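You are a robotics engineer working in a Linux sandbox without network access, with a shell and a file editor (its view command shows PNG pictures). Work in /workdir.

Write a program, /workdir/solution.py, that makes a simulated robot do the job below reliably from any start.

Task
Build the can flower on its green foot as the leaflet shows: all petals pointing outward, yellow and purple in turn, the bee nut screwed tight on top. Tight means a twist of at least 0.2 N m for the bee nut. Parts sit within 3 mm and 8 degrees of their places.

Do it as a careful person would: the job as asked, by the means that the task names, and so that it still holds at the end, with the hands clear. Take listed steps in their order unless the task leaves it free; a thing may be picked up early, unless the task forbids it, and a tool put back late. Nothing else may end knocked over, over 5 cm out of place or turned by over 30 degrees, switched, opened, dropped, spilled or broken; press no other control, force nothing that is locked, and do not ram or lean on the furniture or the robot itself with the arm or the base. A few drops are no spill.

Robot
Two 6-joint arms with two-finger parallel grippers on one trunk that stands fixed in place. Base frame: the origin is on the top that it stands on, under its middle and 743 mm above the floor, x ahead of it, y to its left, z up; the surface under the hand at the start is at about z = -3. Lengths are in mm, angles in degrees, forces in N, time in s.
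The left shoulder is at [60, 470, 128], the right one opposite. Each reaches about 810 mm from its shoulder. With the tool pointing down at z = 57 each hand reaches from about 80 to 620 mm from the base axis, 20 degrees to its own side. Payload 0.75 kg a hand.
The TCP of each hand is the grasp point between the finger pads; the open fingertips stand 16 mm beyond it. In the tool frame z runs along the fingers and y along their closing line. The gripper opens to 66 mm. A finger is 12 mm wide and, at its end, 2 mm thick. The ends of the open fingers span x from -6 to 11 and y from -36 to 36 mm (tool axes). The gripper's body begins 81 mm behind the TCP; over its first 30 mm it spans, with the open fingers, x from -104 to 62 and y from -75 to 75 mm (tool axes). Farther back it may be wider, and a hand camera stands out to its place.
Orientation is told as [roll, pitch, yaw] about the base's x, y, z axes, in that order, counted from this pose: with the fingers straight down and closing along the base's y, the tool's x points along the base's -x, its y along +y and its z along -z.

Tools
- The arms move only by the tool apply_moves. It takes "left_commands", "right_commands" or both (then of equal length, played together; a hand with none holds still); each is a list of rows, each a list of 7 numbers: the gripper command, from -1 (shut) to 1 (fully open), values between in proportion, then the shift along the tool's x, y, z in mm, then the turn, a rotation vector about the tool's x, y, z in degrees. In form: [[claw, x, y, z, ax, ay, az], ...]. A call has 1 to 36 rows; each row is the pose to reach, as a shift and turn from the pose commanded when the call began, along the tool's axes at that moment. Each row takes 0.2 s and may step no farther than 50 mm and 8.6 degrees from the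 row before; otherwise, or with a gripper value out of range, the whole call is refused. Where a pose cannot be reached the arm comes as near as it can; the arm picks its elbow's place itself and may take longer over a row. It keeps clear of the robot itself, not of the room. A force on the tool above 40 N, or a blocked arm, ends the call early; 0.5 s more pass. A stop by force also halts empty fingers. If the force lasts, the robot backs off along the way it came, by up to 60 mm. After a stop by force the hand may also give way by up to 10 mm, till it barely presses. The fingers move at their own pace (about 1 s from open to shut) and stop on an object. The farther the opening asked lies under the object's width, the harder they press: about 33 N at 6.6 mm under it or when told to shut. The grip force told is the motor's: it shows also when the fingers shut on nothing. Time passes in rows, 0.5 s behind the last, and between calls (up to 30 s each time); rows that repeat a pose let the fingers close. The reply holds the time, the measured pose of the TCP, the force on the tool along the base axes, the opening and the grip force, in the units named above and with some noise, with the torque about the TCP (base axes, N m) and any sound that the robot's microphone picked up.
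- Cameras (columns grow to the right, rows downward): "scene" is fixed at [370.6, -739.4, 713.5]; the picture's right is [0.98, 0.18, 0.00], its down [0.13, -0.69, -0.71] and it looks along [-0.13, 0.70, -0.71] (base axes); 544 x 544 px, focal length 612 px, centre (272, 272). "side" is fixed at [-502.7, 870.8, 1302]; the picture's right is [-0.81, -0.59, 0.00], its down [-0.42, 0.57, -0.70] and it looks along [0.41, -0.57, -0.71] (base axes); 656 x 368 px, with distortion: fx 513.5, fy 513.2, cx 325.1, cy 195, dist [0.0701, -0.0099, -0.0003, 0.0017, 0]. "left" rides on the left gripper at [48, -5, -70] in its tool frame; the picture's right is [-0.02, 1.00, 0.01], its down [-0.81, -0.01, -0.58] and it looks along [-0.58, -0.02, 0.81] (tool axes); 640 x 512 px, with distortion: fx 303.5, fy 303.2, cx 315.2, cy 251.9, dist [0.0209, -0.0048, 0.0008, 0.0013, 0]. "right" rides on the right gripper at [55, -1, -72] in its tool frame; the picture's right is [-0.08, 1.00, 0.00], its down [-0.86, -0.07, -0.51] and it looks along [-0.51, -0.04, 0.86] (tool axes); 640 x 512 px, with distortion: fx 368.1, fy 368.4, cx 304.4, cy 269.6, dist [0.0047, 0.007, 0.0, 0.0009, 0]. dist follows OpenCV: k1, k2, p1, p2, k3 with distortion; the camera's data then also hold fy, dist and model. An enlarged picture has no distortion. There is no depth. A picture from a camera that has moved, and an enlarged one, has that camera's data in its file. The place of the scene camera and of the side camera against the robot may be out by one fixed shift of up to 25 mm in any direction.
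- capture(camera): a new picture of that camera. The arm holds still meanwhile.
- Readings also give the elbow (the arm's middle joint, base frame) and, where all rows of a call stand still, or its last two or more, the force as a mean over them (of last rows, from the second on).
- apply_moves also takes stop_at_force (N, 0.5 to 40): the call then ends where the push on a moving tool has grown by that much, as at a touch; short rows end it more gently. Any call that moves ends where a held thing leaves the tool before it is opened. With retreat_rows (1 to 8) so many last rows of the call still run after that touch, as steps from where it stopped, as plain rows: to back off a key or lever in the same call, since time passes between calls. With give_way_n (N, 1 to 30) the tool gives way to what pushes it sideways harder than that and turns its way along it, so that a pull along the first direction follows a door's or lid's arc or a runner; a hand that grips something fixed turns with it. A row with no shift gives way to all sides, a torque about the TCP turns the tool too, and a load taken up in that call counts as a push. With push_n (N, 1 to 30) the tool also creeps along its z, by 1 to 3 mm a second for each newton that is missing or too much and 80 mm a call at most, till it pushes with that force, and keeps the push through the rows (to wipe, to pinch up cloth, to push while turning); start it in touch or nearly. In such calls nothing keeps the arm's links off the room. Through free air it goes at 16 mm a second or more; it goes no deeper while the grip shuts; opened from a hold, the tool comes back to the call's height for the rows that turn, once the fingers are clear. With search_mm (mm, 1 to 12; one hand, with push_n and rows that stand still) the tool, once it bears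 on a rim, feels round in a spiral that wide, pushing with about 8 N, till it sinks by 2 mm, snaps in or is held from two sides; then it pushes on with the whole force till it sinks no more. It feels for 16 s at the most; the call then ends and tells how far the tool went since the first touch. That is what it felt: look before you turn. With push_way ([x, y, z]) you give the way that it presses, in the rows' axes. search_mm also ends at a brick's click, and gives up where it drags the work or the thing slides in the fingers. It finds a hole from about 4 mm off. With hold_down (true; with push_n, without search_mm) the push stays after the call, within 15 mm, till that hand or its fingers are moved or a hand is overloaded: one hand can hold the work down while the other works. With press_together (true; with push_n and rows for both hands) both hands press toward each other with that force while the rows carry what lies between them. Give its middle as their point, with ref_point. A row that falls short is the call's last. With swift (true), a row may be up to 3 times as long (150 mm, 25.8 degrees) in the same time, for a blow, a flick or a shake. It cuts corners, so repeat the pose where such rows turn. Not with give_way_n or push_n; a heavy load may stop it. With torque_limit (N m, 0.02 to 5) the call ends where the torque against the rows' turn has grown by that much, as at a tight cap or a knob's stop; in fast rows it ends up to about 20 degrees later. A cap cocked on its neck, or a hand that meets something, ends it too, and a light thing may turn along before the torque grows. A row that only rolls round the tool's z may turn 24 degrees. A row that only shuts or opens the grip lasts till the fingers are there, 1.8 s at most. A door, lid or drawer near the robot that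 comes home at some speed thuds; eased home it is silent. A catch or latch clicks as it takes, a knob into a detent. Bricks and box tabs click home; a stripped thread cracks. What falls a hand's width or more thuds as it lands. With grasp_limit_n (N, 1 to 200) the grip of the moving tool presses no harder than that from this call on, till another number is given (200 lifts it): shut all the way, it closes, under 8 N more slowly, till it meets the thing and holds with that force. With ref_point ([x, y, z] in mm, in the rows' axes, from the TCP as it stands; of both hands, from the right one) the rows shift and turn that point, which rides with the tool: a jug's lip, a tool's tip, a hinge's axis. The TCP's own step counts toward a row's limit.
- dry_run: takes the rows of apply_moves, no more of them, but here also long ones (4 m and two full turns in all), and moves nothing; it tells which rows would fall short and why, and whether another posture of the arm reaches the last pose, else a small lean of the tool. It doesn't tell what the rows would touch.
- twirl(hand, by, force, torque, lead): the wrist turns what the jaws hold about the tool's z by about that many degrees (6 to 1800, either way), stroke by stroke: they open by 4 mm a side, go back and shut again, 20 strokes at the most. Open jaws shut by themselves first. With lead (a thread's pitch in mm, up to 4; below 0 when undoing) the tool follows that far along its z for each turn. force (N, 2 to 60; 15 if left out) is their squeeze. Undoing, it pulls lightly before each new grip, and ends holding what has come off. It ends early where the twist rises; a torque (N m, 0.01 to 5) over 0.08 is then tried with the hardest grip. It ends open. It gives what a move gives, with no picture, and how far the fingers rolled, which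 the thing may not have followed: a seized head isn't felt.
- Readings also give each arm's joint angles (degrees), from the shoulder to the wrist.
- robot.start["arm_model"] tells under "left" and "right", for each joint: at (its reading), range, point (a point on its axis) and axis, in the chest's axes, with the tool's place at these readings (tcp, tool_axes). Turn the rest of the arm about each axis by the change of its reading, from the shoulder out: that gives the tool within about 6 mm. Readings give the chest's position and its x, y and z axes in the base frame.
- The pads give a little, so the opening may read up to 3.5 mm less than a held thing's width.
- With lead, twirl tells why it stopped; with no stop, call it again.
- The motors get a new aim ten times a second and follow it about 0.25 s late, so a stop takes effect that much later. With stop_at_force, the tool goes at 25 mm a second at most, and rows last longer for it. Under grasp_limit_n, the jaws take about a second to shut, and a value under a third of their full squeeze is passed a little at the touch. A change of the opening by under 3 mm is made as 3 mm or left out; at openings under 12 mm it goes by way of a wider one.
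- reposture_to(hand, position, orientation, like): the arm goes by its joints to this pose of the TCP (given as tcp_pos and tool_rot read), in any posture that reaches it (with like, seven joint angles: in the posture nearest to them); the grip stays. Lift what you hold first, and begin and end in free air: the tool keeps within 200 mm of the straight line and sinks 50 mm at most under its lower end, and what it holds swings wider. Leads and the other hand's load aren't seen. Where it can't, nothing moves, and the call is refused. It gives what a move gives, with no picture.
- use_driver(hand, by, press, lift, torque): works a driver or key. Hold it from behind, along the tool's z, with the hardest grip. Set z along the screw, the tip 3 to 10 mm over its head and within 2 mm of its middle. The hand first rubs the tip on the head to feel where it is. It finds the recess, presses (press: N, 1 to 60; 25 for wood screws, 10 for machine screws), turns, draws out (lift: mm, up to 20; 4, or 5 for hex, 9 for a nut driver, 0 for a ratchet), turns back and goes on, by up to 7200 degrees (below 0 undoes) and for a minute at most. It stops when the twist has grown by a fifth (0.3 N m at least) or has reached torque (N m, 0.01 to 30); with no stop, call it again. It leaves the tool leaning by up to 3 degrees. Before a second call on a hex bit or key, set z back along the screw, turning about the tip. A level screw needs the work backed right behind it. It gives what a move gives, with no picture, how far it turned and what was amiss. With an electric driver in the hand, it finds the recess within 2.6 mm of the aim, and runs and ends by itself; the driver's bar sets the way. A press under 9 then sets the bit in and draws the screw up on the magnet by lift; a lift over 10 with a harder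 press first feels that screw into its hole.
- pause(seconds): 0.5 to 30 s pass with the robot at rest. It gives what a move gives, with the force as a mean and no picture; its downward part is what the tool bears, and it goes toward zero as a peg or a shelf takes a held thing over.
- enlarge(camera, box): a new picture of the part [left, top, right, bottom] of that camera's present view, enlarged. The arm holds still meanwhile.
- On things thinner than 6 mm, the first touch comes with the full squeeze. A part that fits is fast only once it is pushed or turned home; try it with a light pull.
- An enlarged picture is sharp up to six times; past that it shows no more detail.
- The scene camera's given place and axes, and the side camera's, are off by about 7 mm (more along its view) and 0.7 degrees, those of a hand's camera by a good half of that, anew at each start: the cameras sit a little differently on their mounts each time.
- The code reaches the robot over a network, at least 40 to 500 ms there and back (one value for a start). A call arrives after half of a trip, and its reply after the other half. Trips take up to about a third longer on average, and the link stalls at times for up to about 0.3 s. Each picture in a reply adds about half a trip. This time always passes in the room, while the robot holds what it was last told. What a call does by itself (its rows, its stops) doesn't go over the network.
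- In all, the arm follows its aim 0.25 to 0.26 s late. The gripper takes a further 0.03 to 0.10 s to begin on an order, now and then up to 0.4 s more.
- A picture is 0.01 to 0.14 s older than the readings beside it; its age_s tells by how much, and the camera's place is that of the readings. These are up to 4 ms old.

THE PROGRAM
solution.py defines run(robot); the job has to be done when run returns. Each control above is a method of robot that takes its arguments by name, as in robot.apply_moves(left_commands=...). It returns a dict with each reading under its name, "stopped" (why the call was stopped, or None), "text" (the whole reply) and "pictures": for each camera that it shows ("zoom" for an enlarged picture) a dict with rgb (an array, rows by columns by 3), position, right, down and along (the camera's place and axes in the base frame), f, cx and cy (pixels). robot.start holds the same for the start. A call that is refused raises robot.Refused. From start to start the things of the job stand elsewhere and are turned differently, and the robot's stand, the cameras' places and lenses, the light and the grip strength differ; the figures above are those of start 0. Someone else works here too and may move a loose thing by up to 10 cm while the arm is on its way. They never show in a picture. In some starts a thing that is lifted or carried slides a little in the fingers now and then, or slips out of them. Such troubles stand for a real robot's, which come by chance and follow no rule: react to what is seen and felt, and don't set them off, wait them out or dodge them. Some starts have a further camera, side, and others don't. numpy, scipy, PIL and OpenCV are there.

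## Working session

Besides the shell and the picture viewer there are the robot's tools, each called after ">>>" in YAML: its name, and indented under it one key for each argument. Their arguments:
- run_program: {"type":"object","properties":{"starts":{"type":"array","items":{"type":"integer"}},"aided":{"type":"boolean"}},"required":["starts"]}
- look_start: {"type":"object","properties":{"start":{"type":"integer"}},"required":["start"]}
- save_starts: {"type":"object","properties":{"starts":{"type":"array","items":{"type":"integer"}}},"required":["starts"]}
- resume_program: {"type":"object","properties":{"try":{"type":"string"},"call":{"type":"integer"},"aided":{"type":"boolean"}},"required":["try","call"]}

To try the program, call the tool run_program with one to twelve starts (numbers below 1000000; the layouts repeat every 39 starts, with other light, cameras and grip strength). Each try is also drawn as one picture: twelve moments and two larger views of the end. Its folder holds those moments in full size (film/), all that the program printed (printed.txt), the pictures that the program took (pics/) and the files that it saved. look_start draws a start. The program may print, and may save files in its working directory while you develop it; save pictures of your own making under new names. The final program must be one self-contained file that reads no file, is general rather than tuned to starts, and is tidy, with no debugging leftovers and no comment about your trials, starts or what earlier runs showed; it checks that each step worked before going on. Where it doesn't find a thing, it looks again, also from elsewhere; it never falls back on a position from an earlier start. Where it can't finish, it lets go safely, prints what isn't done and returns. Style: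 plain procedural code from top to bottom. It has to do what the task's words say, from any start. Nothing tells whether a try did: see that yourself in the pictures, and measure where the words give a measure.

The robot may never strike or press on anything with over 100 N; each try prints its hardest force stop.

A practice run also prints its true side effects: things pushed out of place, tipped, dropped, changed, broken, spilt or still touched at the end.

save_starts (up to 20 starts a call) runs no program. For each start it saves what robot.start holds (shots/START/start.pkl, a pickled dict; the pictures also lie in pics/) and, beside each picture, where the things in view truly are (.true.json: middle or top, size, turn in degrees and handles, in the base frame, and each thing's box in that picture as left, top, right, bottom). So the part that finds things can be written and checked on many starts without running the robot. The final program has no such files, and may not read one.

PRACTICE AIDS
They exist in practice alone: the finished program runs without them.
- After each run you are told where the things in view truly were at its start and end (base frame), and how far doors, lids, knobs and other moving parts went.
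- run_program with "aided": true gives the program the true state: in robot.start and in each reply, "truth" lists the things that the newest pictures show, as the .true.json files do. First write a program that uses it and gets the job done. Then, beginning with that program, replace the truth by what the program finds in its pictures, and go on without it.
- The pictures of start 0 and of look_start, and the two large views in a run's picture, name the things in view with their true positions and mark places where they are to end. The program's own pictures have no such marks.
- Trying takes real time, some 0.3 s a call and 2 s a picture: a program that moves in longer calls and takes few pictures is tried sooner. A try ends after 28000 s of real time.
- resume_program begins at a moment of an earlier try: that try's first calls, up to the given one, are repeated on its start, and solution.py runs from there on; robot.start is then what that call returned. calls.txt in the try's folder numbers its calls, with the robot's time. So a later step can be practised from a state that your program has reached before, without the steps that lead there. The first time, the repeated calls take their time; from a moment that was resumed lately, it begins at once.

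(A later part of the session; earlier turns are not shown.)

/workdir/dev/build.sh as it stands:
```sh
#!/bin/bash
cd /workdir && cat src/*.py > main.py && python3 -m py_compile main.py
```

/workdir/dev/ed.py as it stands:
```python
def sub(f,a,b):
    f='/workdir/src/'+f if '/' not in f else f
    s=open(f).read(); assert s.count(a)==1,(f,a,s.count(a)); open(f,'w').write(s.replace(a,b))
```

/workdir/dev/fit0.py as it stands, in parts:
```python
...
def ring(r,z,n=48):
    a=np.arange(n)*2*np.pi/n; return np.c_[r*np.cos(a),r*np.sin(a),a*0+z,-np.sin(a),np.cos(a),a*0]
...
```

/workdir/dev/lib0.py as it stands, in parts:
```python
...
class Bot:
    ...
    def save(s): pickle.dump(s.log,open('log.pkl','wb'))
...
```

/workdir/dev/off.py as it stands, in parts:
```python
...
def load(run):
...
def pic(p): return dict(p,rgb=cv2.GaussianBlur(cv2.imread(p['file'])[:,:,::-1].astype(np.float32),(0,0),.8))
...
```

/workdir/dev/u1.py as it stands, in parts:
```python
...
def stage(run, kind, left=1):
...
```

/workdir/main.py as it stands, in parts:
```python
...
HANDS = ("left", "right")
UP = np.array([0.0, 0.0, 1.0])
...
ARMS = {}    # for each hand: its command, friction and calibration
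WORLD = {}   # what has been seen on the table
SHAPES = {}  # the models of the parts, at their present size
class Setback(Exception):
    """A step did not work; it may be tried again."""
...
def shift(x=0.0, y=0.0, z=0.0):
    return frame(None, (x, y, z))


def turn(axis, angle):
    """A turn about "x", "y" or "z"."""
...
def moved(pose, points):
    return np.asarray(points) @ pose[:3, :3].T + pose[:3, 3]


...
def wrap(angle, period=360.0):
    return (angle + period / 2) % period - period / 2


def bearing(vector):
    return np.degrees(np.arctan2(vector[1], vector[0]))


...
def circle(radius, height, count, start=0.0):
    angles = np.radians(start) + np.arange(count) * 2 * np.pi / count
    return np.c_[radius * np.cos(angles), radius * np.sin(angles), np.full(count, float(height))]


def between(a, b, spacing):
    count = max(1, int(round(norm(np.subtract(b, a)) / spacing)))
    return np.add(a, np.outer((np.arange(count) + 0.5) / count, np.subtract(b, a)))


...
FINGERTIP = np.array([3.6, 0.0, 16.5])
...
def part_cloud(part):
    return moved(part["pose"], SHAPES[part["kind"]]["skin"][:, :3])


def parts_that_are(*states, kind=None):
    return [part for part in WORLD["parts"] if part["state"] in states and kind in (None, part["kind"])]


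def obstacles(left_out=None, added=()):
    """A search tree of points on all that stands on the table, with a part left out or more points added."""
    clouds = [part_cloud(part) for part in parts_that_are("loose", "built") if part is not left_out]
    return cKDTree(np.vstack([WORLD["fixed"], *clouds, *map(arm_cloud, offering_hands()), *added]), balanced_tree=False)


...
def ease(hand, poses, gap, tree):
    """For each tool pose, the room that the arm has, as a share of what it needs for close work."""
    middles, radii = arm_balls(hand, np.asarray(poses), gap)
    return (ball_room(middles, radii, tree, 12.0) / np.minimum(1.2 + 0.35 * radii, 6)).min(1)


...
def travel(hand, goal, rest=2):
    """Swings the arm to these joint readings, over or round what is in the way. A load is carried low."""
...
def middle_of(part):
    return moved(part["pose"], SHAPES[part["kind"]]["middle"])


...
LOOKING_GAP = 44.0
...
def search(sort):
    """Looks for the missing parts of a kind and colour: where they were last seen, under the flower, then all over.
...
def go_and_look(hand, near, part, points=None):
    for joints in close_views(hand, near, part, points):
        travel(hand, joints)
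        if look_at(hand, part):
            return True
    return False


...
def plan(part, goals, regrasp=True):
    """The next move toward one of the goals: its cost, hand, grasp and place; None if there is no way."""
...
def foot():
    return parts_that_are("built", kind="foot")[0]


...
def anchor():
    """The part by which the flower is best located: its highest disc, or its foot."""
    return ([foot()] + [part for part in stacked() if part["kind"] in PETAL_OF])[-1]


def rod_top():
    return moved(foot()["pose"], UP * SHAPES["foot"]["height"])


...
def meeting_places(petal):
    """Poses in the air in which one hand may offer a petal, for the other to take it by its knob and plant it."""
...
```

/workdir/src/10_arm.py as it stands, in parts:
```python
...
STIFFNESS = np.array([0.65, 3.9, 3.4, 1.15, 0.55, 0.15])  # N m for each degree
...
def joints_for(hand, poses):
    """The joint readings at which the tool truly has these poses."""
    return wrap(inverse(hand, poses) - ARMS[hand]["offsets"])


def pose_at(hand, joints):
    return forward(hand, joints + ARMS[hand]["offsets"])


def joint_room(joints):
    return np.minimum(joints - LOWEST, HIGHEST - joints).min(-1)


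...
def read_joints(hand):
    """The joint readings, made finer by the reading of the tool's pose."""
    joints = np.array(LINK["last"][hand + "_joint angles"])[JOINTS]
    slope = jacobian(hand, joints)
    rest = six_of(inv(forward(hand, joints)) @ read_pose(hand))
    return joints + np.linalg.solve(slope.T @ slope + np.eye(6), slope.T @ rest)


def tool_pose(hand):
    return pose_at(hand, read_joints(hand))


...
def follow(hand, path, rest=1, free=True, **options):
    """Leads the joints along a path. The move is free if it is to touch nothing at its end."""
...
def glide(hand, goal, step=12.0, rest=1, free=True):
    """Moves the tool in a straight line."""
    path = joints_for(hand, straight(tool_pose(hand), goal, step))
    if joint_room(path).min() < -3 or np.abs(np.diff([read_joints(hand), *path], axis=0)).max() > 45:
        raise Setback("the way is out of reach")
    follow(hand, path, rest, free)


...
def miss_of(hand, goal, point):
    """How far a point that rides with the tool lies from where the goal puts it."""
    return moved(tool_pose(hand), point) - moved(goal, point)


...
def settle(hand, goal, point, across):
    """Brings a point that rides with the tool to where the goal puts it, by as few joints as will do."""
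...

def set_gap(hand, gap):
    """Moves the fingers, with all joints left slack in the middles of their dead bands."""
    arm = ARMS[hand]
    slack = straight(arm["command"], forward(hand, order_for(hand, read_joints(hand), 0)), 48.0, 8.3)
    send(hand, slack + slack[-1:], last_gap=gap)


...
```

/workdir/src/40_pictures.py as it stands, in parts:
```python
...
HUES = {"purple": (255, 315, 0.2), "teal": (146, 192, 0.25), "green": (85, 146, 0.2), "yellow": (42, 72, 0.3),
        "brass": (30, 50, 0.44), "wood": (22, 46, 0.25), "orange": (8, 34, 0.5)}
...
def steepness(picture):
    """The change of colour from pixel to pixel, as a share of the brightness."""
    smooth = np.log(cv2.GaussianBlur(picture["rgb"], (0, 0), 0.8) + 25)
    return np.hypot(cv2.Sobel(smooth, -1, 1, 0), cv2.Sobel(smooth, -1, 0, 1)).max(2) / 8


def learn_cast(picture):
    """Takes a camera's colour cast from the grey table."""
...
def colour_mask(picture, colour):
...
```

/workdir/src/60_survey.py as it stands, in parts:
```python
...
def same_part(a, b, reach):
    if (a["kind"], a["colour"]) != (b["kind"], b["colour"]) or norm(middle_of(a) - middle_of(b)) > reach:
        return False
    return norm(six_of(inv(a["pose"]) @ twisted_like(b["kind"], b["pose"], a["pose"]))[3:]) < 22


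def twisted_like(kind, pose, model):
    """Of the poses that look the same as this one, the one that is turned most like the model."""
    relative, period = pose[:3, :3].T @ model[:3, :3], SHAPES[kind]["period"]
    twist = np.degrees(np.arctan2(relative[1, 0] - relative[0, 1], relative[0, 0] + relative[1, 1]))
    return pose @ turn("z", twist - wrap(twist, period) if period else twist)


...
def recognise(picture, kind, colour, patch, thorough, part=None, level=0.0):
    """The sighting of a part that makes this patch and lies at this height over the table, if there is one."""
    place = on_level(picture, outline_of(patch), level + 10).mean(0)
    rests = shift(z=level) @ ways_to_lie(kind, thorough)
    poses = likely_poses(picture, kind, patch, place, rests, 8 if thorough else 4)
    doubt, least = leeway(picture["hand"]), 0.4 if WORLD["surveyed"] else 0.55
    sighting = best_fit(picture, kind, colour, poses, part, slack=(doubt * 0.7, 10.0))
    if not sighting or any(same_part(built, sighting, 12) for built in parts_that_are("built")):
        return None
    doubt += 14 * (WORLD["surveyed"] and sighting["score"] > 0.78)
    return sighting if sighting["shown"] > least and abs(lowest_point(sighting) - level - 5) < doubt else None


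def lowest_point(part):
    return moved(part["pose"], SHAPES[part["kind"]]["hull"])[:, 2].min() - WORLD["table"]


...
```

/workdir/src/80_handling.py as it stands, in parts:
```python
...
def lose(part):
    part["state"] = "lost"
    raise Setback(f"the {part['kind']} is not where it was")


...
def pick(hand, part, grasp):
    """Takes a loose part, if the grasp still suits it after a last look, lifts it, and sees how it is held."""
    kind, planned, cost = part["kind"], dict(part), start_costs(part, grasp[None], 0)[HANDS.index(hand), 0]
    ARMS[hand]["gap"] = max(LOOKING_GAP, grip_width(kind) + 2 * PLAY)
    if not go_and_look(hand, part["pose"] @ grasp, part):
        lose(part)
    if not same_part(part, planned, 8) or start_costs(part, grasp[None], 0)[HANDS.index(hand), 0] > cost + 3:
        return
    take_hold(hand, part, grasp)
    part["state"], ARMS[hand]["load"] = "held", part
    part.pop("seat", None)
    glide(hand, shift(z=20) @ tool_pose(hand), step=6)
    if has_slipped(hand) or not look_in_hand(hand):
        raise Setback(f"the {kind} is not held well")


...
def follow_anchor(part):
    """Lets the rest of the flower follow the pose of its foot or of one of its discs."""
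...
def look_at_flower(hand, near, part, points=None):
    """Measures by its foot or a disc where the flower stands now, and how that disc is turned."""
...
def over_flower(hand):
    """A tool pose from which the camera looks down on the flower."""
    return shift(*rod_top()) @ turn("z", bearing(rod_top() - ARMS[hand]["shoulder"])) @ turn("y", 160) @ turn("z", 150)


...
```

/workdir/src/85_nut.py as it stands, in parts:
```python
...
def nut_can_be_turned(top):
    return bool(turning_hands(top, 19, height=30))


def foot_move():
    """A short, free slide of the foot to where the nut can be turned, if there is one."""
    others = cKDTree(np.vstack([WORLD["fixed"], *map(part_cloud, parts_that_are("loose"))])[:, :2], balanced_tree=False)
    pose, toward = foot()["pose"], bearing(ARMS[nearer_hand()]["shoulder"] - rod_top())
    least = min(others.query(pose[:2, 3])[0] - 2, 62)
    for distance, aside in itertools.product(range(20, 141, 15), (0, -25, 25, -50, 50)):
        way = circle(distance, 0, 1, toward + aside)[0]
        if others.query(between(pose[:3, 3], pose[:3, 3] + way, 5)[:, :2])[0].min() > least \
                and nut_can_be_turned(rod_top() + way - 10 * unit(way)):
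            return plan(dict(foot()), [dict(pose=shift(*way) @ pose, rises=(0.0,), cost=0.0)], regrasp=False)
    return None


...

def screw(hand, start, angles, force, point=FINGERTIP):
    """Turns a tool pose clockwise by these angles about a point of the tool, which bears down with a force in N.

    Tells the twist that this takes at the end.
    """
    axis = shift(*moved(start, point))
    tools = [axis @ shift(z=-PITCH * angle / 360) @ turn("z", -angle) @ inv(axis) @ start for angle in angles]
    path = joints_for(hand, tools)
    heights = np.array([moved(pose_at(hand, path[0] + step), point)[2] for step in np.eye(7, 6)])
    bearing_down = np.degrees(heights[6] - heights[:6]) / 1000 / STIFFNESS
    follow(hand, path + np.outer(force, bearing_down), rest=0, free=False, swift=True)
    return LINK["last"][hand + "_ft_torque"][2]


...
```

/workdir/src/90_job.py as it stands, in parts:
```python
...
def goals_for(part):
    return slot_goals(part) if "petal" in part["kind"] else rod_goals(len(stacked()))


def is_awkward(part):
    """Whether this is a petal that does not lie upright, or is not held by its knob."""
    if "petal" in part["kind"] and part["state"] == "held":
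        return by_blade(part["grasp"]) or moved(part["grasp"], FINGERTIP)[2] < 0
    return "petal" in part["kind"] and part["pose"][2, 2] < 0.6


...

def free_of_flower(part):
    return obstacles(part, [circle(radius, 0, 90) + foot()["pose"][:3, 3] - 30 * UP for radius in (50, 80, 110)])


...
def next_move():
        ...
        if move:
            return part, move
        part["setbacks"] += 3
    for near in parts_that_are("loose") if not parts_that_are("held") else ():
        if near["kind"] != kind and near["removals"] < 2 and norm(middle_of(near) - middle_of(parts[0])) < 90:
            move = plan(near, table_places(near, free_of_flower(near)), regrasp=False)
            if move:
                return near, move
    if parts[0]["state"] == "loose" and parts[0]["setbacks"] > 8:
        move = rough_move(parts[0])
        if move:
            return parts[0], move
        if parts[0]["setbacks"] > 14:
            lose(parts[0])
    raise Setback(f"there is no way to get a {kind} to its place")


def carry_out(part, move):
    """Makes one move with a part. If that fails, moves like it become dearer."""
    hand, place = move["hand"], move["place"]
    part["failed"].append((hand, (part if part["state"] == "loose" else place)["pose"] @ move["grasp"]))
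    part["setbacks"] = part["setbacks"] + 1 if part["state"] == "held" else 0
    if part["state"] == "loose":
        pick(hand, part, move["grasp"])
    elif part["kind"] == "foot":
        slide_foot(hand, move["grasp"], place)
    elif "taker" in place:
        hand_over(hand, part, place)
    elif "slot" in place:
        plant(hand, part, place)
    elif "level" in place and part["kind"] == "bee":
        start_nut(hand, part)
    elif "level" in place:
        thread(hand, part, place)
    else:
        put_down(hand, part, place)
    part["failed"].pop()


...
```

```bash
cd /workdir/dev && cat > /tmp/e.py <<'E'
from ed import sub
sub('85_nut.py','''    heights = np.array([moved(pose_at(hand, path[0] + step), point)[2] for step in np.eye(7, 6)])
    bearing_down = np.degrees(heights[6] - heights[:6]) / 1000 / STIFFNESS
    follow(hand, path + np.outer(force, bearing_down), rest=0, free=False, swift=True)
''','''    follow(hand, path + np.outer(force, lead_for_push(hand, path[0], point, -UP)), rest=0, free=False, swift=True)
''')
sub('10_arm.py','''def set_gap(hand, gap):''','''def lead_for_push(hand, joints, point, way):
    """By how much the command has to lead the joints for a point of the tool to push this way with 1 N."""
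    places = np.array([moved(pose_at(hand, joints + step), point) for step in np.eye(7, 6)])
    return np.degrees((places[:6] - places[6]) @ way) / 1000 / STIFFNESS


def set_gap(hand, gap):''')
s=open('/workdir/src/85_nut.py').read()
i,j=s.index('def foot_move():'),s.index('def screw(hand')
block=s[i:j]; open('/workdir/src/85_nut.py','w').write(s[:i]+s[j:])
open('/workdir/src/87_foot.py','w').write('''# ---------------------------------------------------------------- sliding the foot

FOOT_RADIUS, FOOT_DRAG = 49.75, 3.0  # the drag is in N
RUN_UP, SHOVE = 6.0, 42.0


'''+block+'''def shoving_ways(part):
    """The ways in which the flower has room to slide off a part, each with how much it then hems loose parts in."""
    centre, loose = foot()["pose"][:3, 3], parts_that_are("loose")
    things = np.vstack([WORLD["fixed"], *[part_cloud(near) for near in loose if near is not part]])
    low, high = (cKDTree(things[things[:, 2] > WORLD["table"] + level, :2], balanced_tree=False) for level in (0, 45))
    for aside in range(-75, 76, 15):
        way = circle(1, 0, 1, bearing(centre - middle_of(part)) + aside)[0]
        line = between(centre, centre + SHOVE * way, 5)[:, :2]
        if all(tree.query(line)[0].min() > min(tree.query(centre[:2])[0] - 2, room)
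               for tree, room in ((low, 60), (high, 130))):
            crowding = [(1 + (near is part)) * max(150 - norm(middle_of(near)[:2] - line[-1]), 0) for near in loose]
            yield way, sum(crowding) / 25 + 6 * (not nut_can_be_turned(rod_top() + SHOVE * way))


def shove_move(part):
    """A push on the foot's rim that slides the flower off a part, if the fingers can get under the flower for it."""
    touches = np.array([shift(-FOOT_RADIUS * WORLD["scale"] - RUN_UP, 0, WORLD["table"] + 4.5) @ turn("z", yaw)
                        @ turn("y", 180 - lean) @ turn("z", roll) @ shift(*-FINGERTIP)
                        for yaw in range(-30, 31, 15) for lean in (30, 44, 50) for roll in range(0, 360, 15)])
    pose, tree, moves = foot()["pose"], obstacles(), []
    rest = cKDTree(np.vstack([WORLD["fixed"], *map(part_cloud, parts_that_are("loose"))]), balanced_tree=False)
    for (way, crowding), hand in itertools.product(shoving_ways(part), HANDS):
        tools, room = shift(*pose[:2, 3], 1.5) @ turn("z", bearing(way)) @ touches, np.full(len(touches), 2.0)
        first = joints_for(hand, tools)
        for distance in np.linspace(-SHOVE, SHOVE, 9):
            joints = joints_for(hand, shift(*way * distance) @ tools)
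            room[(joint_room(joints) < 6) | (np.abs(joints - first).max(1) > 35)] = 0
            if (room > 0.8).any():
                passed = shift(*way * distance) @ tools[room > 0.8]
                room[room > 0.8] = np.minimum(room[room > 0.8], ease(hand, passed, 0, rest if distance > 0 else tree))
        if room.max() > 0.8:
            moves.append(dict(cost=crowding + 3 / room.max(), hand=hand, place=dict(pose=pose, way=way), steps=1,
                              grasp=inv(pose) @ shift(z=-1.5) @ tools[room.argmax()]))
    return min(moves, key=lambda move: move["cost"], default=None)


def shove_foot(hand, touch, place):
    """Pushes the foot with the shut fingers on its rim, and keeps them on their line step by step."""
    way, lead, ARMS[hand]["gap"] = place["way"], np.zeros(6), LOOKING_GAP
    look_at_flower(hand, over_flower(hand), anchor())
    start = shift(*(foot()["pose"] - place["pose"])[:2, 3]) @ place["pose"] @ touch
    ARMS[hand]["gap"] = 0
    travel(hand, joints_for(hand, shift(*-SHOVE * way + 10 * UP) @ start))
    glide(hand, start, step=6)
    settle(hand, start, FINGERTIP, 1.5)
    foot()["removals"] += 1
    try:
        for distance in np.arange(0, SHOVE + 1, 6):
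            goal = shift(*(RUN_UP + distance) * way) @ start
            joints = joints_for(hand, goal)
            push = lead_for_push(hand, joints, FINGERTIP, way) * min(1 + distance / 6, FOOT_DRAG)
            follow(hand, [joints + push + lead], free=False)
            lead += 0.4 * (joints - read_joints(hand))
            if norm(miss_of(hand, goal, FINGERTIP) * [1, 1, 2]) > 14:
                raise Setback("the foot does not slide")
    finally:
        gone = miss_of(hand, start, FINGERTIP)
        foot()["pose"] = shift(*(gone - way * min(gone @ way, RUN_UP))[:2]) @ foot()["pose"]
        follow_anchor(foot())
        glide(hand, shift(*-SHOVE * way + 6 * UP) @ tool_pose(hand), step=6)
    ARMS[hand]["gap"] = LOOKING_GAP
    look_at_flower(hand, over_flower(hand), anchor())


''')
sub('90_job.py','''    if parts[0]["state"] == "loose" and parts[0]["setbacks"] > 8:''','''    if parts[0]["state"] == "loose" and is_under_flower(parts[0]) and foot()["removals"] < 5:
        move = shove_move(parts[0])
        if move:
            parts[0]["setbacks"] = 0
            return foot(), move
    if parts[0]["state"] == "loose" and parts[0]["setbacks"] > 8:''')
sub('90_job.py','''def free_of_flower(part):''','''def is_under_flower(part):
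    return norm((middle_of(part) - rod_top())[:2]) < 135 and lowest_point(part) < 10


def free_of_flower(part):''')
sub('90_job.py','''    elif part["kind"] == "foot":
''','''    elif "way" in place:
        shove_foot(hand, move["grasp"], place)
    elif part["kind"] == "foot":
''')
sub('60_survey.py','''    if not sighting or any(same_part(built, sighting, 12) for built in parts_that_are("built")):''','''    if not sighting or is_of_flower(sighting):''')
sub('60_survey.py','''def twisted_like(kind, pose, model):''','''def is_of_flower(sighting):
    """Whether this is one of the parts that are built in already."""
    return any(same_part(built, sighting, 12) for built in parts_that_are("built"))


def twisted_like(kind, pose, model):''')
sub('80_handling.py','''    if not go_and_look(hand, part["pose"] @ grasp, part):
        lose(part)''','''    if not go_and_look(hand, part["pose"] @ grasp, part) or is_of_flower(part):
        lose(part)''')
E
python3 - < /tmp/e.py && ./build.sh && python3 undef.py && cat > u3.py <<'E'
from u1 import *
def desc(m):
    if not m: return 'NONE'
    return '%.1f%s'%(m['cost'],m['hand'][0])
rng=np.random.default_rng(1)
for s in sys.argv[1:]:
  for kind in ('small petal','large petal'):
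    for n in range(2):
        part=stage('053_start'+s,kind); c=foot()['pose'][:3,3].copy()
        while True:
            name=rng.choice(list(SHAPES[kind]['rests'])); az=rng.uniform(0,360)
            part['pose']=shift(*c[:2],WORLD['table'])@turn('z',az)@shift(rng.uniform(55,90))@turn('z',rng.uniform(0,360))@SHAPES[kind]['rests'][name]
            if 50<norm((part_cloud(part)-c)[:,:2],axis=1).min()<56: break
        out=[];t=time.time()
        for k in range(4):
            m=plan(part,goals_for(part)+(meeting_places(part) if is_awkward(part) else []))
            if m: out.append('PLAN '+desc(m)); break
            t1=time.time(); m=shove_move(part); out.append('shove %s %.0fs'%(desc(m),time.time()-t1))
            if not m: break
            out.append('%d'%wrap(bearing(m['place']['way'])-bearing(foot()['pose'][:3,3]-middle_of(part))))
            foot()['pose']=shift(*42*m['place']['way'])@foot()['pose']; follow_anchor(foot())
        print(s,kind[:5],name,round(az),' '.join(out),'nut',nut_can_be_turned(rod_top()),round(time.time()-t),flush=True)
E
(timeout 500 python3 u3.py 71 72 73 74 75 76 > /tmp/a.txt 2>&1 & timeout 500 python3 u3.py 77 78 80 82 84 85 > /tmp/b.txt 2>&1; wait); cat /tmp/a.txt /tmp/b.txt
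```

```text
unused {'SURVEY', 'change'}
long lines 0
71 small over 342 shove 5.3r 1s -45 shove 2.3r 1s -30 shove 1.7l 1s 15 PLAN 13.0l nut True 17
71 small right side 289 shove 10.6l 1s 30 PLAN 5.7r nut False 5
71 large over 298 PLAN 5.4r nut True 2
71 large right side 135 shove 7.2l 1s 45 shove 5.9l 1s 30 PLAN 14.1l nut True 10
72 small right side 189 shove 5.0l 2s -15 PLAN 6.9r nut True 5
72 small upright 83 PLAN 23.4l nut True 2
72 large over 172 shove 6.7r 1s 45 PLAN 13.2l nut True 9
72 large left side 258 PLAN 17.6r nut True 4
73 small upright 17 PLAN 21.7l nut True 2
73 small over 7 shove 6.2l 2s 30 PLAN 14.0r nut True 9
73 large on its tab 347 PLAN 10.5r nut True 1
73 large over 151 shove 5.2r 2s 45 PLAN 17.6r nut True 10
74 small right side 224 shove 4.7r 2s 15 PLAN 5.9r nut True 5
74 small right side 9 shove 5.3r 1s -45 shove 2.8r 2s -30 PLAN 14.7l nut True 10
74 large left side 24 shove 8.6r 1s -75 shove 6.3l 1s 45 shove 4.1l 1s 30 PLAN 5.5l nut True 12
74 large right side 19 shove 5.1l 1s 15 PLAN 5.1l nut True 5
75 small right side 230 shove 5.5r 2s 30 PLAN 7.4r nut True 5
75 small over 179 shove 6.7l 2s -30 PLAN 5.6l nut True 5
75 large left side 154 shove 8.0l 2s -60 PLAN 5.8l nut True 5
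75 large over 355 shove 8.2l 2s 45 PLAN 13.3r nut True 7
76 small on its tab 158 PLAN 14.5l nut True 0
76 small left side 192 shove 6.7l 2s -45 shove 3.7l 2s -45 PLAN 5.2l nut True 9
76 large left side 80 shove 4.1l 1s -15 PLAN 5.1l nut True 5
76 large right side 347 shove 8.1l 1s 45 PLAN 5.5l nut True 6
77 small over 342 shove 6.3l 2s -30 shove 2.3l 2s -15 PLAN 13.0l nut True 11
77 small upright 224 PLAN 26.4l nut True 2
77 large right side 289 shove 9.3l 1s -30 PLAN 14.2l nut True 7
77 large over 298 PLAN 13.0l nut True 5
78 small right side 135 shove NONE 1s nut True 4
78 small right side 189 shove 4.7l 1s -30 shove 2.1l 1s -30 PLAN 23.6l nut True 11
78 large over 172 shove 8.1r 1s 60 shove 6.4r 1s 30 shove 4.2r 0s 30 PLAN 13.6l nut True 12
78 large left side 258 PLAN 5.1l nut True 3
80 small upright 17 PLAN 6.3l nut True 0
80 small over 7 shove 7.0l 2s 30 PLAN 24.4l nut True 14
80 large on its tab 347 PLAN 15.8r nut True 1
80 large over 151 shove 6.6l 2s -30 shove 6.2l 1s 75 PLAN 4.0r nut True 8
82 small right side 224 shove 6.0r 2s 30 PLAN 6.8r nut True 5
82 small right side 9 shove 5.5r 1s -45 shove 2.2r 2s -15 PLAN 14.2l nut True 11
82 large left side 24 shove 10.7l 1s 75 shove NONE 1s nut True 6
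82 large right side 19 shove 6.1l 1s 45 PLAN 5.1l nut True 5
84 small right side 230 shove 6.4r 1s 30 shove 4.2r 1s 45 PLAN 6.1r nut True 6
84 small over 179 shove 5.7l 1s -45 PLAN 5.6r nut True 5
84 large left side 154 shove 6.3l 1s -45 PLAN 5.3l nut True 4
84 large over 355 shove 7.1l 1s 30 shove 3.9l 1s 30 PLAN 25.2r nut True 19
85 small on its tab 158 PLAN 14.5l nut True 0
85 small left side 192 shove 7.0l 2s -60 shove 4.0l 2s -30 PLAN 5.6l nut True 8
85 large left side 80 shove 5.0l 1s 30 PLAN 4.8l nut True 6
85 large right side 347 shove 8.6l 1s 75 shove 8.5l 1s 60 PLAN 7.5l nut True 9
```

```bash
cd /workdir && sed -n '1,/^def pixels/p' src/40_pictures.py; sed -n '/^def tones/,/^def patches/p' src/40_pictures.py | head -50; python3 - <<'E'
from PIL import Image
import glob,re
fs=sorted(glob.glob('runs/054_start1003/pics/*.png'),key=lambda f:int(re.search(r'/(\d+)_[a-z]+\.png',f).group(1)))
w=[f for f in fs if 'zoom' not in f and '000_' not in f]
print(len(w),[f.split('/')[-1][:-4] for f in w[:40]])
sel=w[:16:2]+w[16:40:6]
M=Image.new('RGB',(1400,840))
for i,f in enumerate(sel): M.paste(Image.open(f).convert('RGB').resize((350,280)),((i%4)*350,(i//4)*280))
M.save('view/a.png')
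E
```

```text
# ---------------------------------------------------------------- pictures

HUES = {"purple": (255, 315, 0.2), "teal": (146, 192, 0.25), "green": (85, 146, 0.2), "yellow": (42, 72, 0.3),
        "brass": (30, 50, 0.44), "wood": (22, 46, 0.25), "orange": (8, 34, 0.5)}


def take_picture(hand, box=None):
    taken = call("enlarge", camera=hand, box=box or [0, 0, *ARMS[hand]["lens"]["size"].tolist()])["pictures"]["zoom"]
    return dict(lens_of(taken), hand=hand, joints=read_joints(hand), gap=finger_gap(hand),
                rgb=cv2.GaussianBlur(np.asarray(taken["rgb"], np.float32), (0, 0), 0.8))


def zoom_on(hand, points, margin):
    """An enlarged picture that shows these points with a margin round them."""
    lens, local = ARMS[hand]["lens"], moved(inv(tool_pose(hand) @ ARMS[hand]["mount"]), points)
    size, spots = lens["size"], pixels(lens, local)
    pad = margin * lens["focal"] / max(local[:, 2].mean(), 50)
    low, high = np.clip(spots.min(0) - pad, 0, size), np.clip(spots.max(0) + pad, 0, size)
    half = size / 2 * np.clip(((high - low) / size).max(), 1 / 6, 1)
    middle = np.clip((low + high) / 2, half, size - half)
    return take_picture(hand, np.round(np.r_[middle - half, middle + half]).astype(int).tolist())


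def camera_of(picture):
    return pose_at(picture["hand"], picture["joints"]) @ ARMS[picture["hand"]]["mount"]


def pixels(picture, local):
def tones(picture):
    """Hue, saturation and brightness, with the colour cast taken out."""
    if "tones" not in picture:
        cast = np.median(ARMS[picture["hand"]]["casts"] or [np.ones(3)], axis=0)
        picture["tones"] = cv2.split(cv2.cvtColor(np.float32(picture["rgb"] / cast / 255), cv2.COLOR_RGB2HSV))
    return picture["tones"]


def colour_mask(picture, colour):
    hue, saturation, brightness = tones(picture)
    if colour == "white":
        return (saturation < 0.25) & (brightness > 0.25)
    low, high, least = HUES[colour]
    high = high + 8 * (picture["rgb"][..., 0] > 245)  # too much light shifts warm colours toward yellow
    return (hue >= low) & (hue < high) & (saturation > least) & (saturation * brightness > 0.06)


def table_mask(picture):
    """The pixels of a wide picture that show bare table: large, smooth, grey patches."""
    _, saturation, brightness = tones(picture)
    plain = (saturation < 0.16) & (brightness > 0.17) & ~grown(steepness(picture) > 0.025, 1)
    plain &= ~grown(finger_mask(picture), 6)
    return np.any([np.zeros_like(plain)] + patches(plain, (0.27 * picture["focal"]) ** 2), axis=0)


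def spots_in(picture):
    """The outlines, on the table, of what may be parts in a wide picture."""
    table, fingers = table_mask(picture), grown(finger_mask(picture), 8)
    warm = colour_mask(picture, "wood") | colour_mask(picture, "orange") | colour_mask(picture, "brass")
    masks = [colour_mask(picture, colour) for colour in ("purple", "teal", "green", "yellow")]
    masks = [~grown(~grown(mask, 2), 2) for mask in masks + [warm]]
    if WORLD["surveyed"]:
        known = grown(parts_mask(picture, parts_that_are("loose", "built")), 4)
        table, masks = table | grown(known, 4), [mask & ~known for mask in masks]
    pale = grown(~grown(table | fingers | (tones(picture)[1] > 0.3), 6), 6)
    spots = []
    for mask in [~table, pale] + masks:
        for patch in patches(mask, 25):
            away, outline = cv2.distanceTransform(np.uint8(~patch), cv2.DIST_L2, 3), outline_of(patch)
            bare = max(table[(away > 4) & (away < reach)].sum() / (away < reach)[away > 4].sum() for reach in (10, 28))
            if bare > 0.22 and not fingers[patch].any() and inside(picture, outline).all():
                points = on_level(picture, outline, 8)
                if 3.5 < spread(points) < 80:
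                    spots.append(points)
    return sorted(spots, key=spread, reverse=True)


def spread(points):
    return norm(points - points.mean(0), axis=1).max()

0 []
```

```bash
cd /workdir; grep -n "casts" src/*.py; sed -n '/^def look_round/,/^def /p' src/6*.py | head -30; python3 - <<'E'
from PIL import Image
import glob,re,json
fs=sorted(glob.glob('runs/054_start1003/pics/*.png'),key=lambda f:int(re.search(r'/(\d+)_[a-z]+\.png',f).group(1)))
F={h:json.load(open(f'runs/054_start1003/pics/000_{h}.json'))['f'] for h in ('left','right')}
w=[]
for f in fs:
    if '/000_' in f: continue
    j=json.load(open(f[:-3]+'json'))
    for h in F:
        if abs(j['f']-F[h])<1: w.append((f,h))
print(F,len(w),' '.join(f.split('/')[-1][:-9]+h[0] for f,h in w))
sel=['runs/054_start1003/pics/000_left.png','runs/054_start1003/pics/000_right.png']+[f for f,h in w[:20:2]]
M=Image.new('RGB',(1400,840))
for i,f in enumerate(sel): M.paste(Image.open(f).convert('RGB').resize((350,280)),((i%4)*350,(i//4)*280))
M.save('view/a.png')
E
```

```text
src/10_arm.py:26:            friction=np.zeros(12), shake=0.0, casts=[], finger_score=0.0)
src/40_pictures.py:102:        ARMS[picture["hand"]]["casts"].append(np.median(plain / plain.mean(1, keepdims=True), axis=0))
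src/40_pictures.py:108:        cast = np.median(ARMS[picture["hand"]]["casts"] or [np.ones(3)], axis=0)
def look_round(hand, thorough=False):
    """Takes a wide picture and a close one of each thing in it that is new or helps to calibrate."""
    wide = take_picture(hand)
    learn_cast(wide)
    outlines = []
    for outline in spots_in(wide):
        if all(norm(outline.mean(0) - earlier.mean(0)) > 0.75 * spread(earlier) for earlier in outlines):
            outlines.append(outline)
    eye = camera_of(wide)[:3, 3]
    outlines = [(outline, known_at(outline)) for outline in outlines if norm(outline.mean(0) - eye) < 560]
    new = [outline for outline, part in outlines if not part
           and (thorough or sum(norm(outline.mean(0) - place) < 15 for place in WORLD["blanks"]) < 2)]
    known = sorted(((outline, part) for outline, part in outlines if part and not WORLD["surveyed"]),
                   key=lambda pair: 12 * len(pair[1]["sightings"]) - min(SHAPES[pair[1]["kind"]]["radius"], 45))
    sightings = []
    for outline in new + [outline for outline, _ in known[:5]]:
        found = parts_in(zoom_on(hand, outline, 14 if spread(outline) > 14 else 45), outline, thorough)
        sightings += [sighting for sighting in found if not any(same_part(sighting, seen, 8) for seen in sightings)]
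        if not found:
            WORLD["blanks"].append(outline.mean(0))
    return wide, sightings


def survey_from(hand, joints, views):
{'left': 329.4, 'right': 378.9} 0 
```

View /workdir/view/a.png

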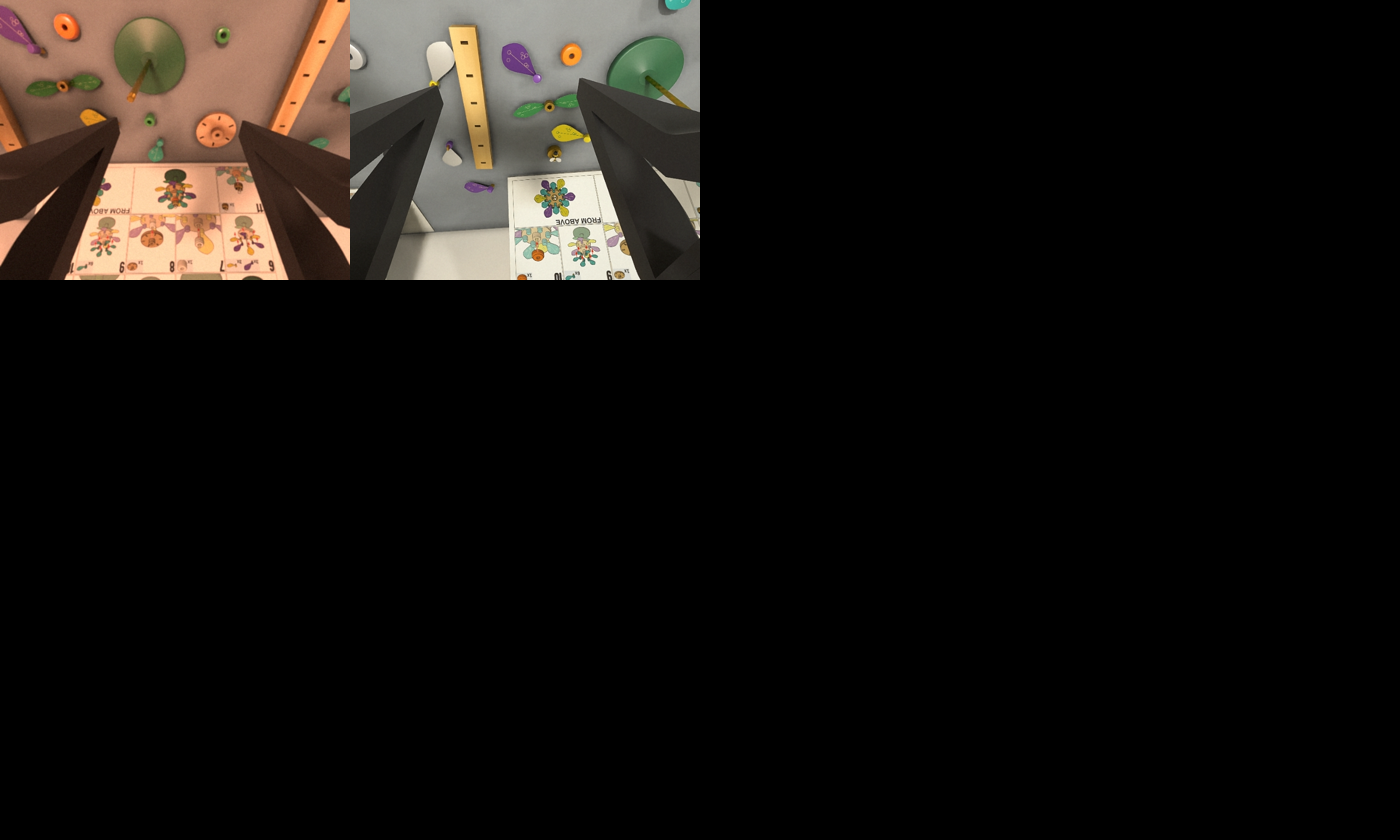

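```bash
cd /workdir && sed -n '/^def finger_mask/,/^def tones/p' src/40_pictures.py; sed -n '/^def begin/,/^def /p' src/60_survey.py; sed -n '/^def survey()/,$p' src/60_survey.py; python3 - <<'E'
import cv2,glob,numpy as np
R=[]
seen=set()
for d in sorted(glob.glob('runs/0[3-5]*_start*')):
    s=d.split('start')[1]
    if s in seen: continue
    for h in ('left','right'):
        im=cv2.imread(f'{d}/pics/000_{h}.png')
        if im is None: continue
        seen.add(s)
        m=np.median(im[:150].reshape(-1,3),0)[::-1]; R.append((round(1-m.min()/m.max(),2),s,h,m))
R.sort(key=lambda r:-r[0]); print(len(R)); [print(r) for r in R[:12]]
E
```

```text
def finger_mask(picture):
    tool = pose_at(picture["hand"], picture["joints"])
    return covered(picture, [moved(tool, corners) for corners in finger_solids(picture["gap"])])


def parts_mask(picture, parts):
    return covered(picture,
                   [moved(part["pose"], corners) for part in parts for corners in SHAPES[part["kind"]]["corners"]])


def steepness(picture):
    """The change of colour from pixel to pixel, as a share of the brightness."""
    smooth = np.log(cv2.GaussianBlur(picture["rgb"], (0, 0), 0.8) + 25)
    return np.hypot(cv2.Sobel(smooth, -1, 1, 0), cv2.Sobel(smooth, -1, 0, 1)).max(2) / 8


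def learn_cast(picture):
    """Takes a camera's colour cast from the grey table."""
    rgb = picture["rgb"]
    plain = rgb[(steepness(picture) < 0.015) & (rgb.min(2) > 70)
                & (rgb.max(2) < 245) & (rgb.min(2) > 0.65 * rgb.max(2))]
    if len(plain) > 1000:
        ARMS[picture["hand"]]["casts"].append(np.median(plain / plain.mean(1, keepdims=True), axis=0))


def tones(picture):
def begin(robot):
    set_up_arms(robot)
    WORLD.clear()
    WORLD.update(table=-4.0, parts=[], sightings=[], blanks=[], missed=[],
                 sought=[], fixed=robot_cloud(), surveyed=False)
    build_shapes(0.965)
    SHAPES["fingertips"] = fingertip_shape()
    for hand in HANDS:
        attempt(draw_in, hand)


def survey():
    """Looks over the table with both hands till all parts are found, and calibrates the arms on them."""
    views = []
    for looks in SURVEYS:
        for hand, joints in looks:
            attempt(survey_from, hand, joints, views)
        calibrate(rounds=3)
        ranked = sorted(WORLD["parts"], key=lambda part: -evidence(part["sightings"]))
        ranked = [part for part in ranked if -6 < lowest_point(part) < 25 and evidence(part["sightings"]) > 1]
        WORLD["parts"] = [part for sort, count in KIT.items()
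                          for part in [part for part in ranked if sort == (part["kind"], part["colour"])][:count]]
        map_table(views)
        if not wanted():
            break
    WORLD["surveyed"] = True


def draw_in(hand):
    """Folds an arm and parks it, before anything is known of the table."""
    start = read_joints(hand)
    folded = np.r_[start[0], PARKED[1:]]
    follow(hand, swing_path(hand, start, folded) + swing_path(hand, folded, PARKED), swift=True)


def begin(robot):
    set_up_arms(robot)
    WORLD.clear()
    WORLD.update(table=-4.0, parts=[], sightings=[], blanks=[], missed=[],
                 sought=[], fixed=robot_cloud(), surveyed=False)
    build_shapes(0.965)
    SHAPES["fingertips"] = fingertip_shape()
    for hand in HANDS:
        attempt(draw_in, hand)


204
(np.float64(0.42), '1003', 'left', array([172., 125., 100.]))
(np.float64(0.23), '37', 'right', array([136., 127., 105.]))
(np.float64(0.23), '79', 'left', array([122., 136., 158.]))
(np.float64(0.2), '37', 'left', array([117., 104.,  94.]))
(np.float64(0.18), '88', 'right', array([175., 159., 143.]))
(np.float64(0.18), '84', 'left', array([188., 171., 155.]))
(np.float64(0.17), '15', 'right', array([176., 182., 151.]))
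(np.float64(0.17), '83', 'left', array([111., 133., 133.]))
(np.float64(0.17), '82', 'right', array([189., 201., 167.]))
(np.float64(0.16), '16', 'right', array([145., 151., 127.]))
(np.float64(0.16), '73', 'left', array([173., 165., 146.]))
(np.float64(0.16), '1004', 'left', array([160., 155., 135.]))[ WARN:0@0.011] global loadsave.cpp:275 findDecoder imread_('runs/030_start22/pics/000_left.png'): can't open/read file: check file path/integrity
[ WARN:0@0.011] global loadsave.cpp:275 findDecoder imread_('runs/030_start22/pics/000_right.png'): can't open/read file: check file path/integrity
[ WARN:0@0.012] global loadsave.cpp:275 findDecoder imread_('runs/031_start22/pics/000_left.png'): can't open/read file: check file path/integrity
[ WARN:0@0.012] global loadsave.cpp:275 findDecoder imread_('runs/031_start22/pics/000_right.png'): can't open/read file: check file path/integrity
[ WARN:0@0.012] global loadsave.cpp:275 findDecoder imread_('runs/032_start22/pics/000_left.png'): can't open/read file: check file path/integrity
[ WARN:0@0.012] global loadsave.cpp:275 findDecoder imread_('runs/032_start22/pics/000_right.png'): can't open/read file: check file path/integrity
[ WARN:0@0.012] global loadsave.cpp:275 findDecoder imread_('runs/033_start22/pics/000_left.png'): can't open/read file: check file path/integrity
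[ WARN:0@0.012] global loadsave.cpp:275 findDecoder imread_('runs/033_start22/pics/000_right.png'): can't open/read file: check file path/integrity
[ WARN:0@0.012] global loadsave.cpp:275 findDecoder imread_('runs/034_start22/pics/000_left.png'): can't open/read file: check file path/integrity
[ WARN:0@0.012] global loadsave.cpp:275 findDecoder imread_('runs/034_start22/pics/000_right.png'): can't open/read file: check file path/integrity
[ WARN:0@0.849] global loadsave.cpp:275 findDecoder imread_('runs/045_start24/pics/000_left.png'): can't open/read file: check file path/integrity
[ WARN:0@0.849] global loadsave.cpp:275 findDecoder imread_('runs/045_start24/pics/000_right.png'): can't open/read file: check file path/integrity
[ WARN:0@0.849] global loadsave.cpp:275 findDecoder imread_('runs/045_start25/pics/000_left.png'): can't open/read file: check file path/integrity
[ WARN:0@0.849] global loadsave.cpp:275 findDecoder imread_('runs/045_start25/pics/000_right.png'): can't open/read file: check file path/integrity
[ WARN:0@0.849] global loadsave.cpp:275 findDecoder imread_('runs/045_start30/pics/000_left.png'): can't open/read file: check file path/integrity
[ WARN:0@0.849] global loadsave.cpp:275 findDecoder imread_('runs/045_start30/pics/000_right.png'): can't open/read file: check file path/integrity
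[ WARN:0@0.849] global loadsave.cpp:275 findDecoder imread_('runs/045_start31/pics/000_left.png'): can't open/read file: check file path/integrity
[ WARN:0@0.849] global loadsave.cpp:275 findDecoder imread_('runs/045_start31/pics/000_right.png'): can't open/read file: check file path/integrity
[ WARN:0@0.849] global loadsave.cpp:275 findDecoder imread_('runs/045_start32/pics/000_left.png'): can't open/read file: check file path/integrity
[ WARN:0@0.849] global loadsave.cpp:275 findDecoder imread_('runs/045_start32/pics/000_right.png'): can't open/read file: check file path/integrity
[ WARN:0@0.849] global loadsave.cpp:275 findDecoder imread_('runs/045_start33/pics/000_left.png'): can't open/read file: check file path/integrity
[ WARN:0@0.850] global loadsave.cpp:275 findDecoder imread_('runs/045_start33/pics/000_right.png'): can't open/read file: check file path/integrity
[ WARN:0@0.850] global loadsave.cpp:275 findDecoder imread_('runs/045_start34/pics/000_left.png'): can't open/read file: check file path/integrity
[ WARN:0@0.850] global loadsave.cpp:275 findDecoder imread_('runs/045_start34/pics/000_right.png'): can't open/read file: check file path/integrity
[ WARN:0@0.850] global loadsave.cpp:275 findDecoder imread_('runs/045_start35/pics/000_left.png'): can't open/read file: check file path/integrity
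[ WARN:0@0.850] global loadsave.cpp:275 findDecoder imread_('runs/045_start35/pics/000_right.png'): can't open/read file: check file path/integrity
[ WARN:0@0.850] global loadsave.cpp:275 findDecoder imread_('runs/045_start36/pics/000_left.png'): can't open/read file: check file path/integrity
[ WARN:0@0.850] global loadsave.cpp:275 findDecoder imread_('runs/045_start36/pics/000_right.png'): can't open/read file: check file path/integrity
[ WARN:0@0.850] global loadsave.cpp:275 findDecoder imread_('runs/045_start37/pics/000_left.png'): can't open/read file: check file path/integrity
[ WARN:0@0.850] global loadsave.cpp:275 findDecoder imread_('runs/045_start37/pics/000_right.png'): can't open/read file: check file path/integrity
[ WARN:0@0.850] global loadsave.cpp:275 findDecoder imread_('runs/046_start24/pics/000_left.png'): can't open/read file: check file path/integrity
[ WARN:0@0.850] global loadsave.cpp:275 findDecoder imread_('runs/046_start24/pics/000_right.png'): can't open/read file: check file path/integrity
[ WARN:0@0.850] global loadsave.cpp:275 findDecoder imread_('runs/046_start25/pics/000_left.png'): can't open/read file: check file path/integrity
[ WARN:0@0.850] global loadsave.cpp:275 findDecoder imread_('runs/046_start25/pics/000_right.png'): can't open/read file: check file path/integrity
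[ WARN:0@0.850] global loadsave.cpp:275 findDecoder imread_('runs/046_start32/pics/000_left.png'): can't open/read file: check file path/integrity
[ WARN:0@0.850] global loadsave.cpp:275 findDecoder imread_('runs/046_start32/pics/000_right.png'): can't open/read file: check file path/integrity
[ WARN:0@0.850] global loadsave.cpp:275 findDecoder imread_('runs/046_start36/pics/000_left.png'): can't open/read file: check file path/integrity
[ WARN:0@0.850] global loadsave.cpp:275 findDecoder imread_('runs/046_start36/pics/000_right.png'): can't open/read file: check file path/integrity
```

```bash
cd /workdir/dev && cat > /tmp/e.py <<'E'
from ed import sub
sub('40_pictures.py','''    plain = rgb[(steepness(picture) < 0.015) & (rgb.min(2) > 70)
                & (rgb.max(2) < 245) & (rgb.min(2) > 0.65 * rgb.max(2))]
''','''    plain = rgb[(steepness(picture) < 0.015) & (rgb.mean(2) > 75)
                & (rgb.max(2) < 245) & (rgb.min(2) > 0.4 * rgb.max(2))]
''')
sub('40_pictures.py','''            bare = max(table[(away > 4) & (away < reach)].sum() / (away < reach)[away > 4].sum() for reach in (10, 28))
''','''            rings = [(away > 4) & (away < reach) for reach in (10, 28)]
            bare = max(table[ring].sum() / max(ring.sum(), 1) for ring in rings)
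''')
E
python3 - < /tmp/e.py && ./build.sh && cat > u4.py <<'E'
from off import *
def old(p):
    rgb=p['rgb']; plain = rgb[(steepness(p) < 0.015) & (rgb.min(2) > 70) & (rgb.max(2) < 245) & (rgb.min(2) > 0.65 * rgb.max(2))]
    return np.median(plain / plain.mean(1, keepdims=True), axis=0) if len(plain)>1000 else None
for run in ['053_start71','053_start73','053_start82','053_start84','048_start37','049_start79','048_start15']:
    L,P=load(run)
    for h in HANDS:
        W=[pic(p) for p in [p for p in P if p['hand']==h and p['box']==[0,0,640,512]][:6]]
        o=[c for c in map(old,W) if c is not None]; [learn_cast(p) for p in W]
        print(run,h,np.median(o,0).round(3),np.abs(np.median(o,0)-np.median(ARMS[h]['casts'],0)).max().round(3),np.abs(o[0]-ARMS[h]['casts'][0]).max().round(3))
p=pic(dict(file='/workdir/runs/054_start1003/pics/000_left.png',hand='left')); ARMS['left']['casts']=[]; learn_cast(p); print(ARMS['left']['casts'],old(p))
ims=[(p['rgb']/ARMS['left']['casts'][0]).clip(0,255).astype(np.uint8)[:,:,::-1]]
for c in HUES: ims.append(ims[0]*colour_mask(p,c)[...,None])
cv2.imwrite('/workdir/view/a.png',cv2.resize(np.vstack([np.hstack([i[:330] for i in ims[k:k+2]]) for k in (0,2,4,6)]),None,fx=.8,fy=.8))
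E
python3 u4.py
```

```text
053_start71 left [1.01 1.04 0.96] 0.0 0.0
053_start71 right [0.92 1.05 1.03] 0.0 0.0
053_start73 left [1.03 1.   0.96] 0.0 0.0
053_start73 right [1.03 1.   0.96] 0.001 0.001
053_start82 left [1.04 1.05 0.91] 0.0 0.0
053_start82 right [1.   1.07 0.94] 0.0 0.0
053_start84 left [1.02 0.98 1.  ] 0.0 0.001
053_start84 right [0.99 0.98 1.03] 0.0 0.0
048_start37 left [1.06 1.01 0.94] 0.0 0.0
048_start37 right [1.03 1.01 0.96] 0.001 0.001
049_start79 left [0.88 1.02 1.1 ] 0.0 0.0
049_start79 right [0.95 1.02 1.03] 0.0 0.0
048_start15 left [1.01 1.02 0.98] 0.0 0.001
048_start15 right [1.01 1.02 0.97] 0.001 0.001
[array([1.29, 0.94, 0.76], dtype=float32)] None
```

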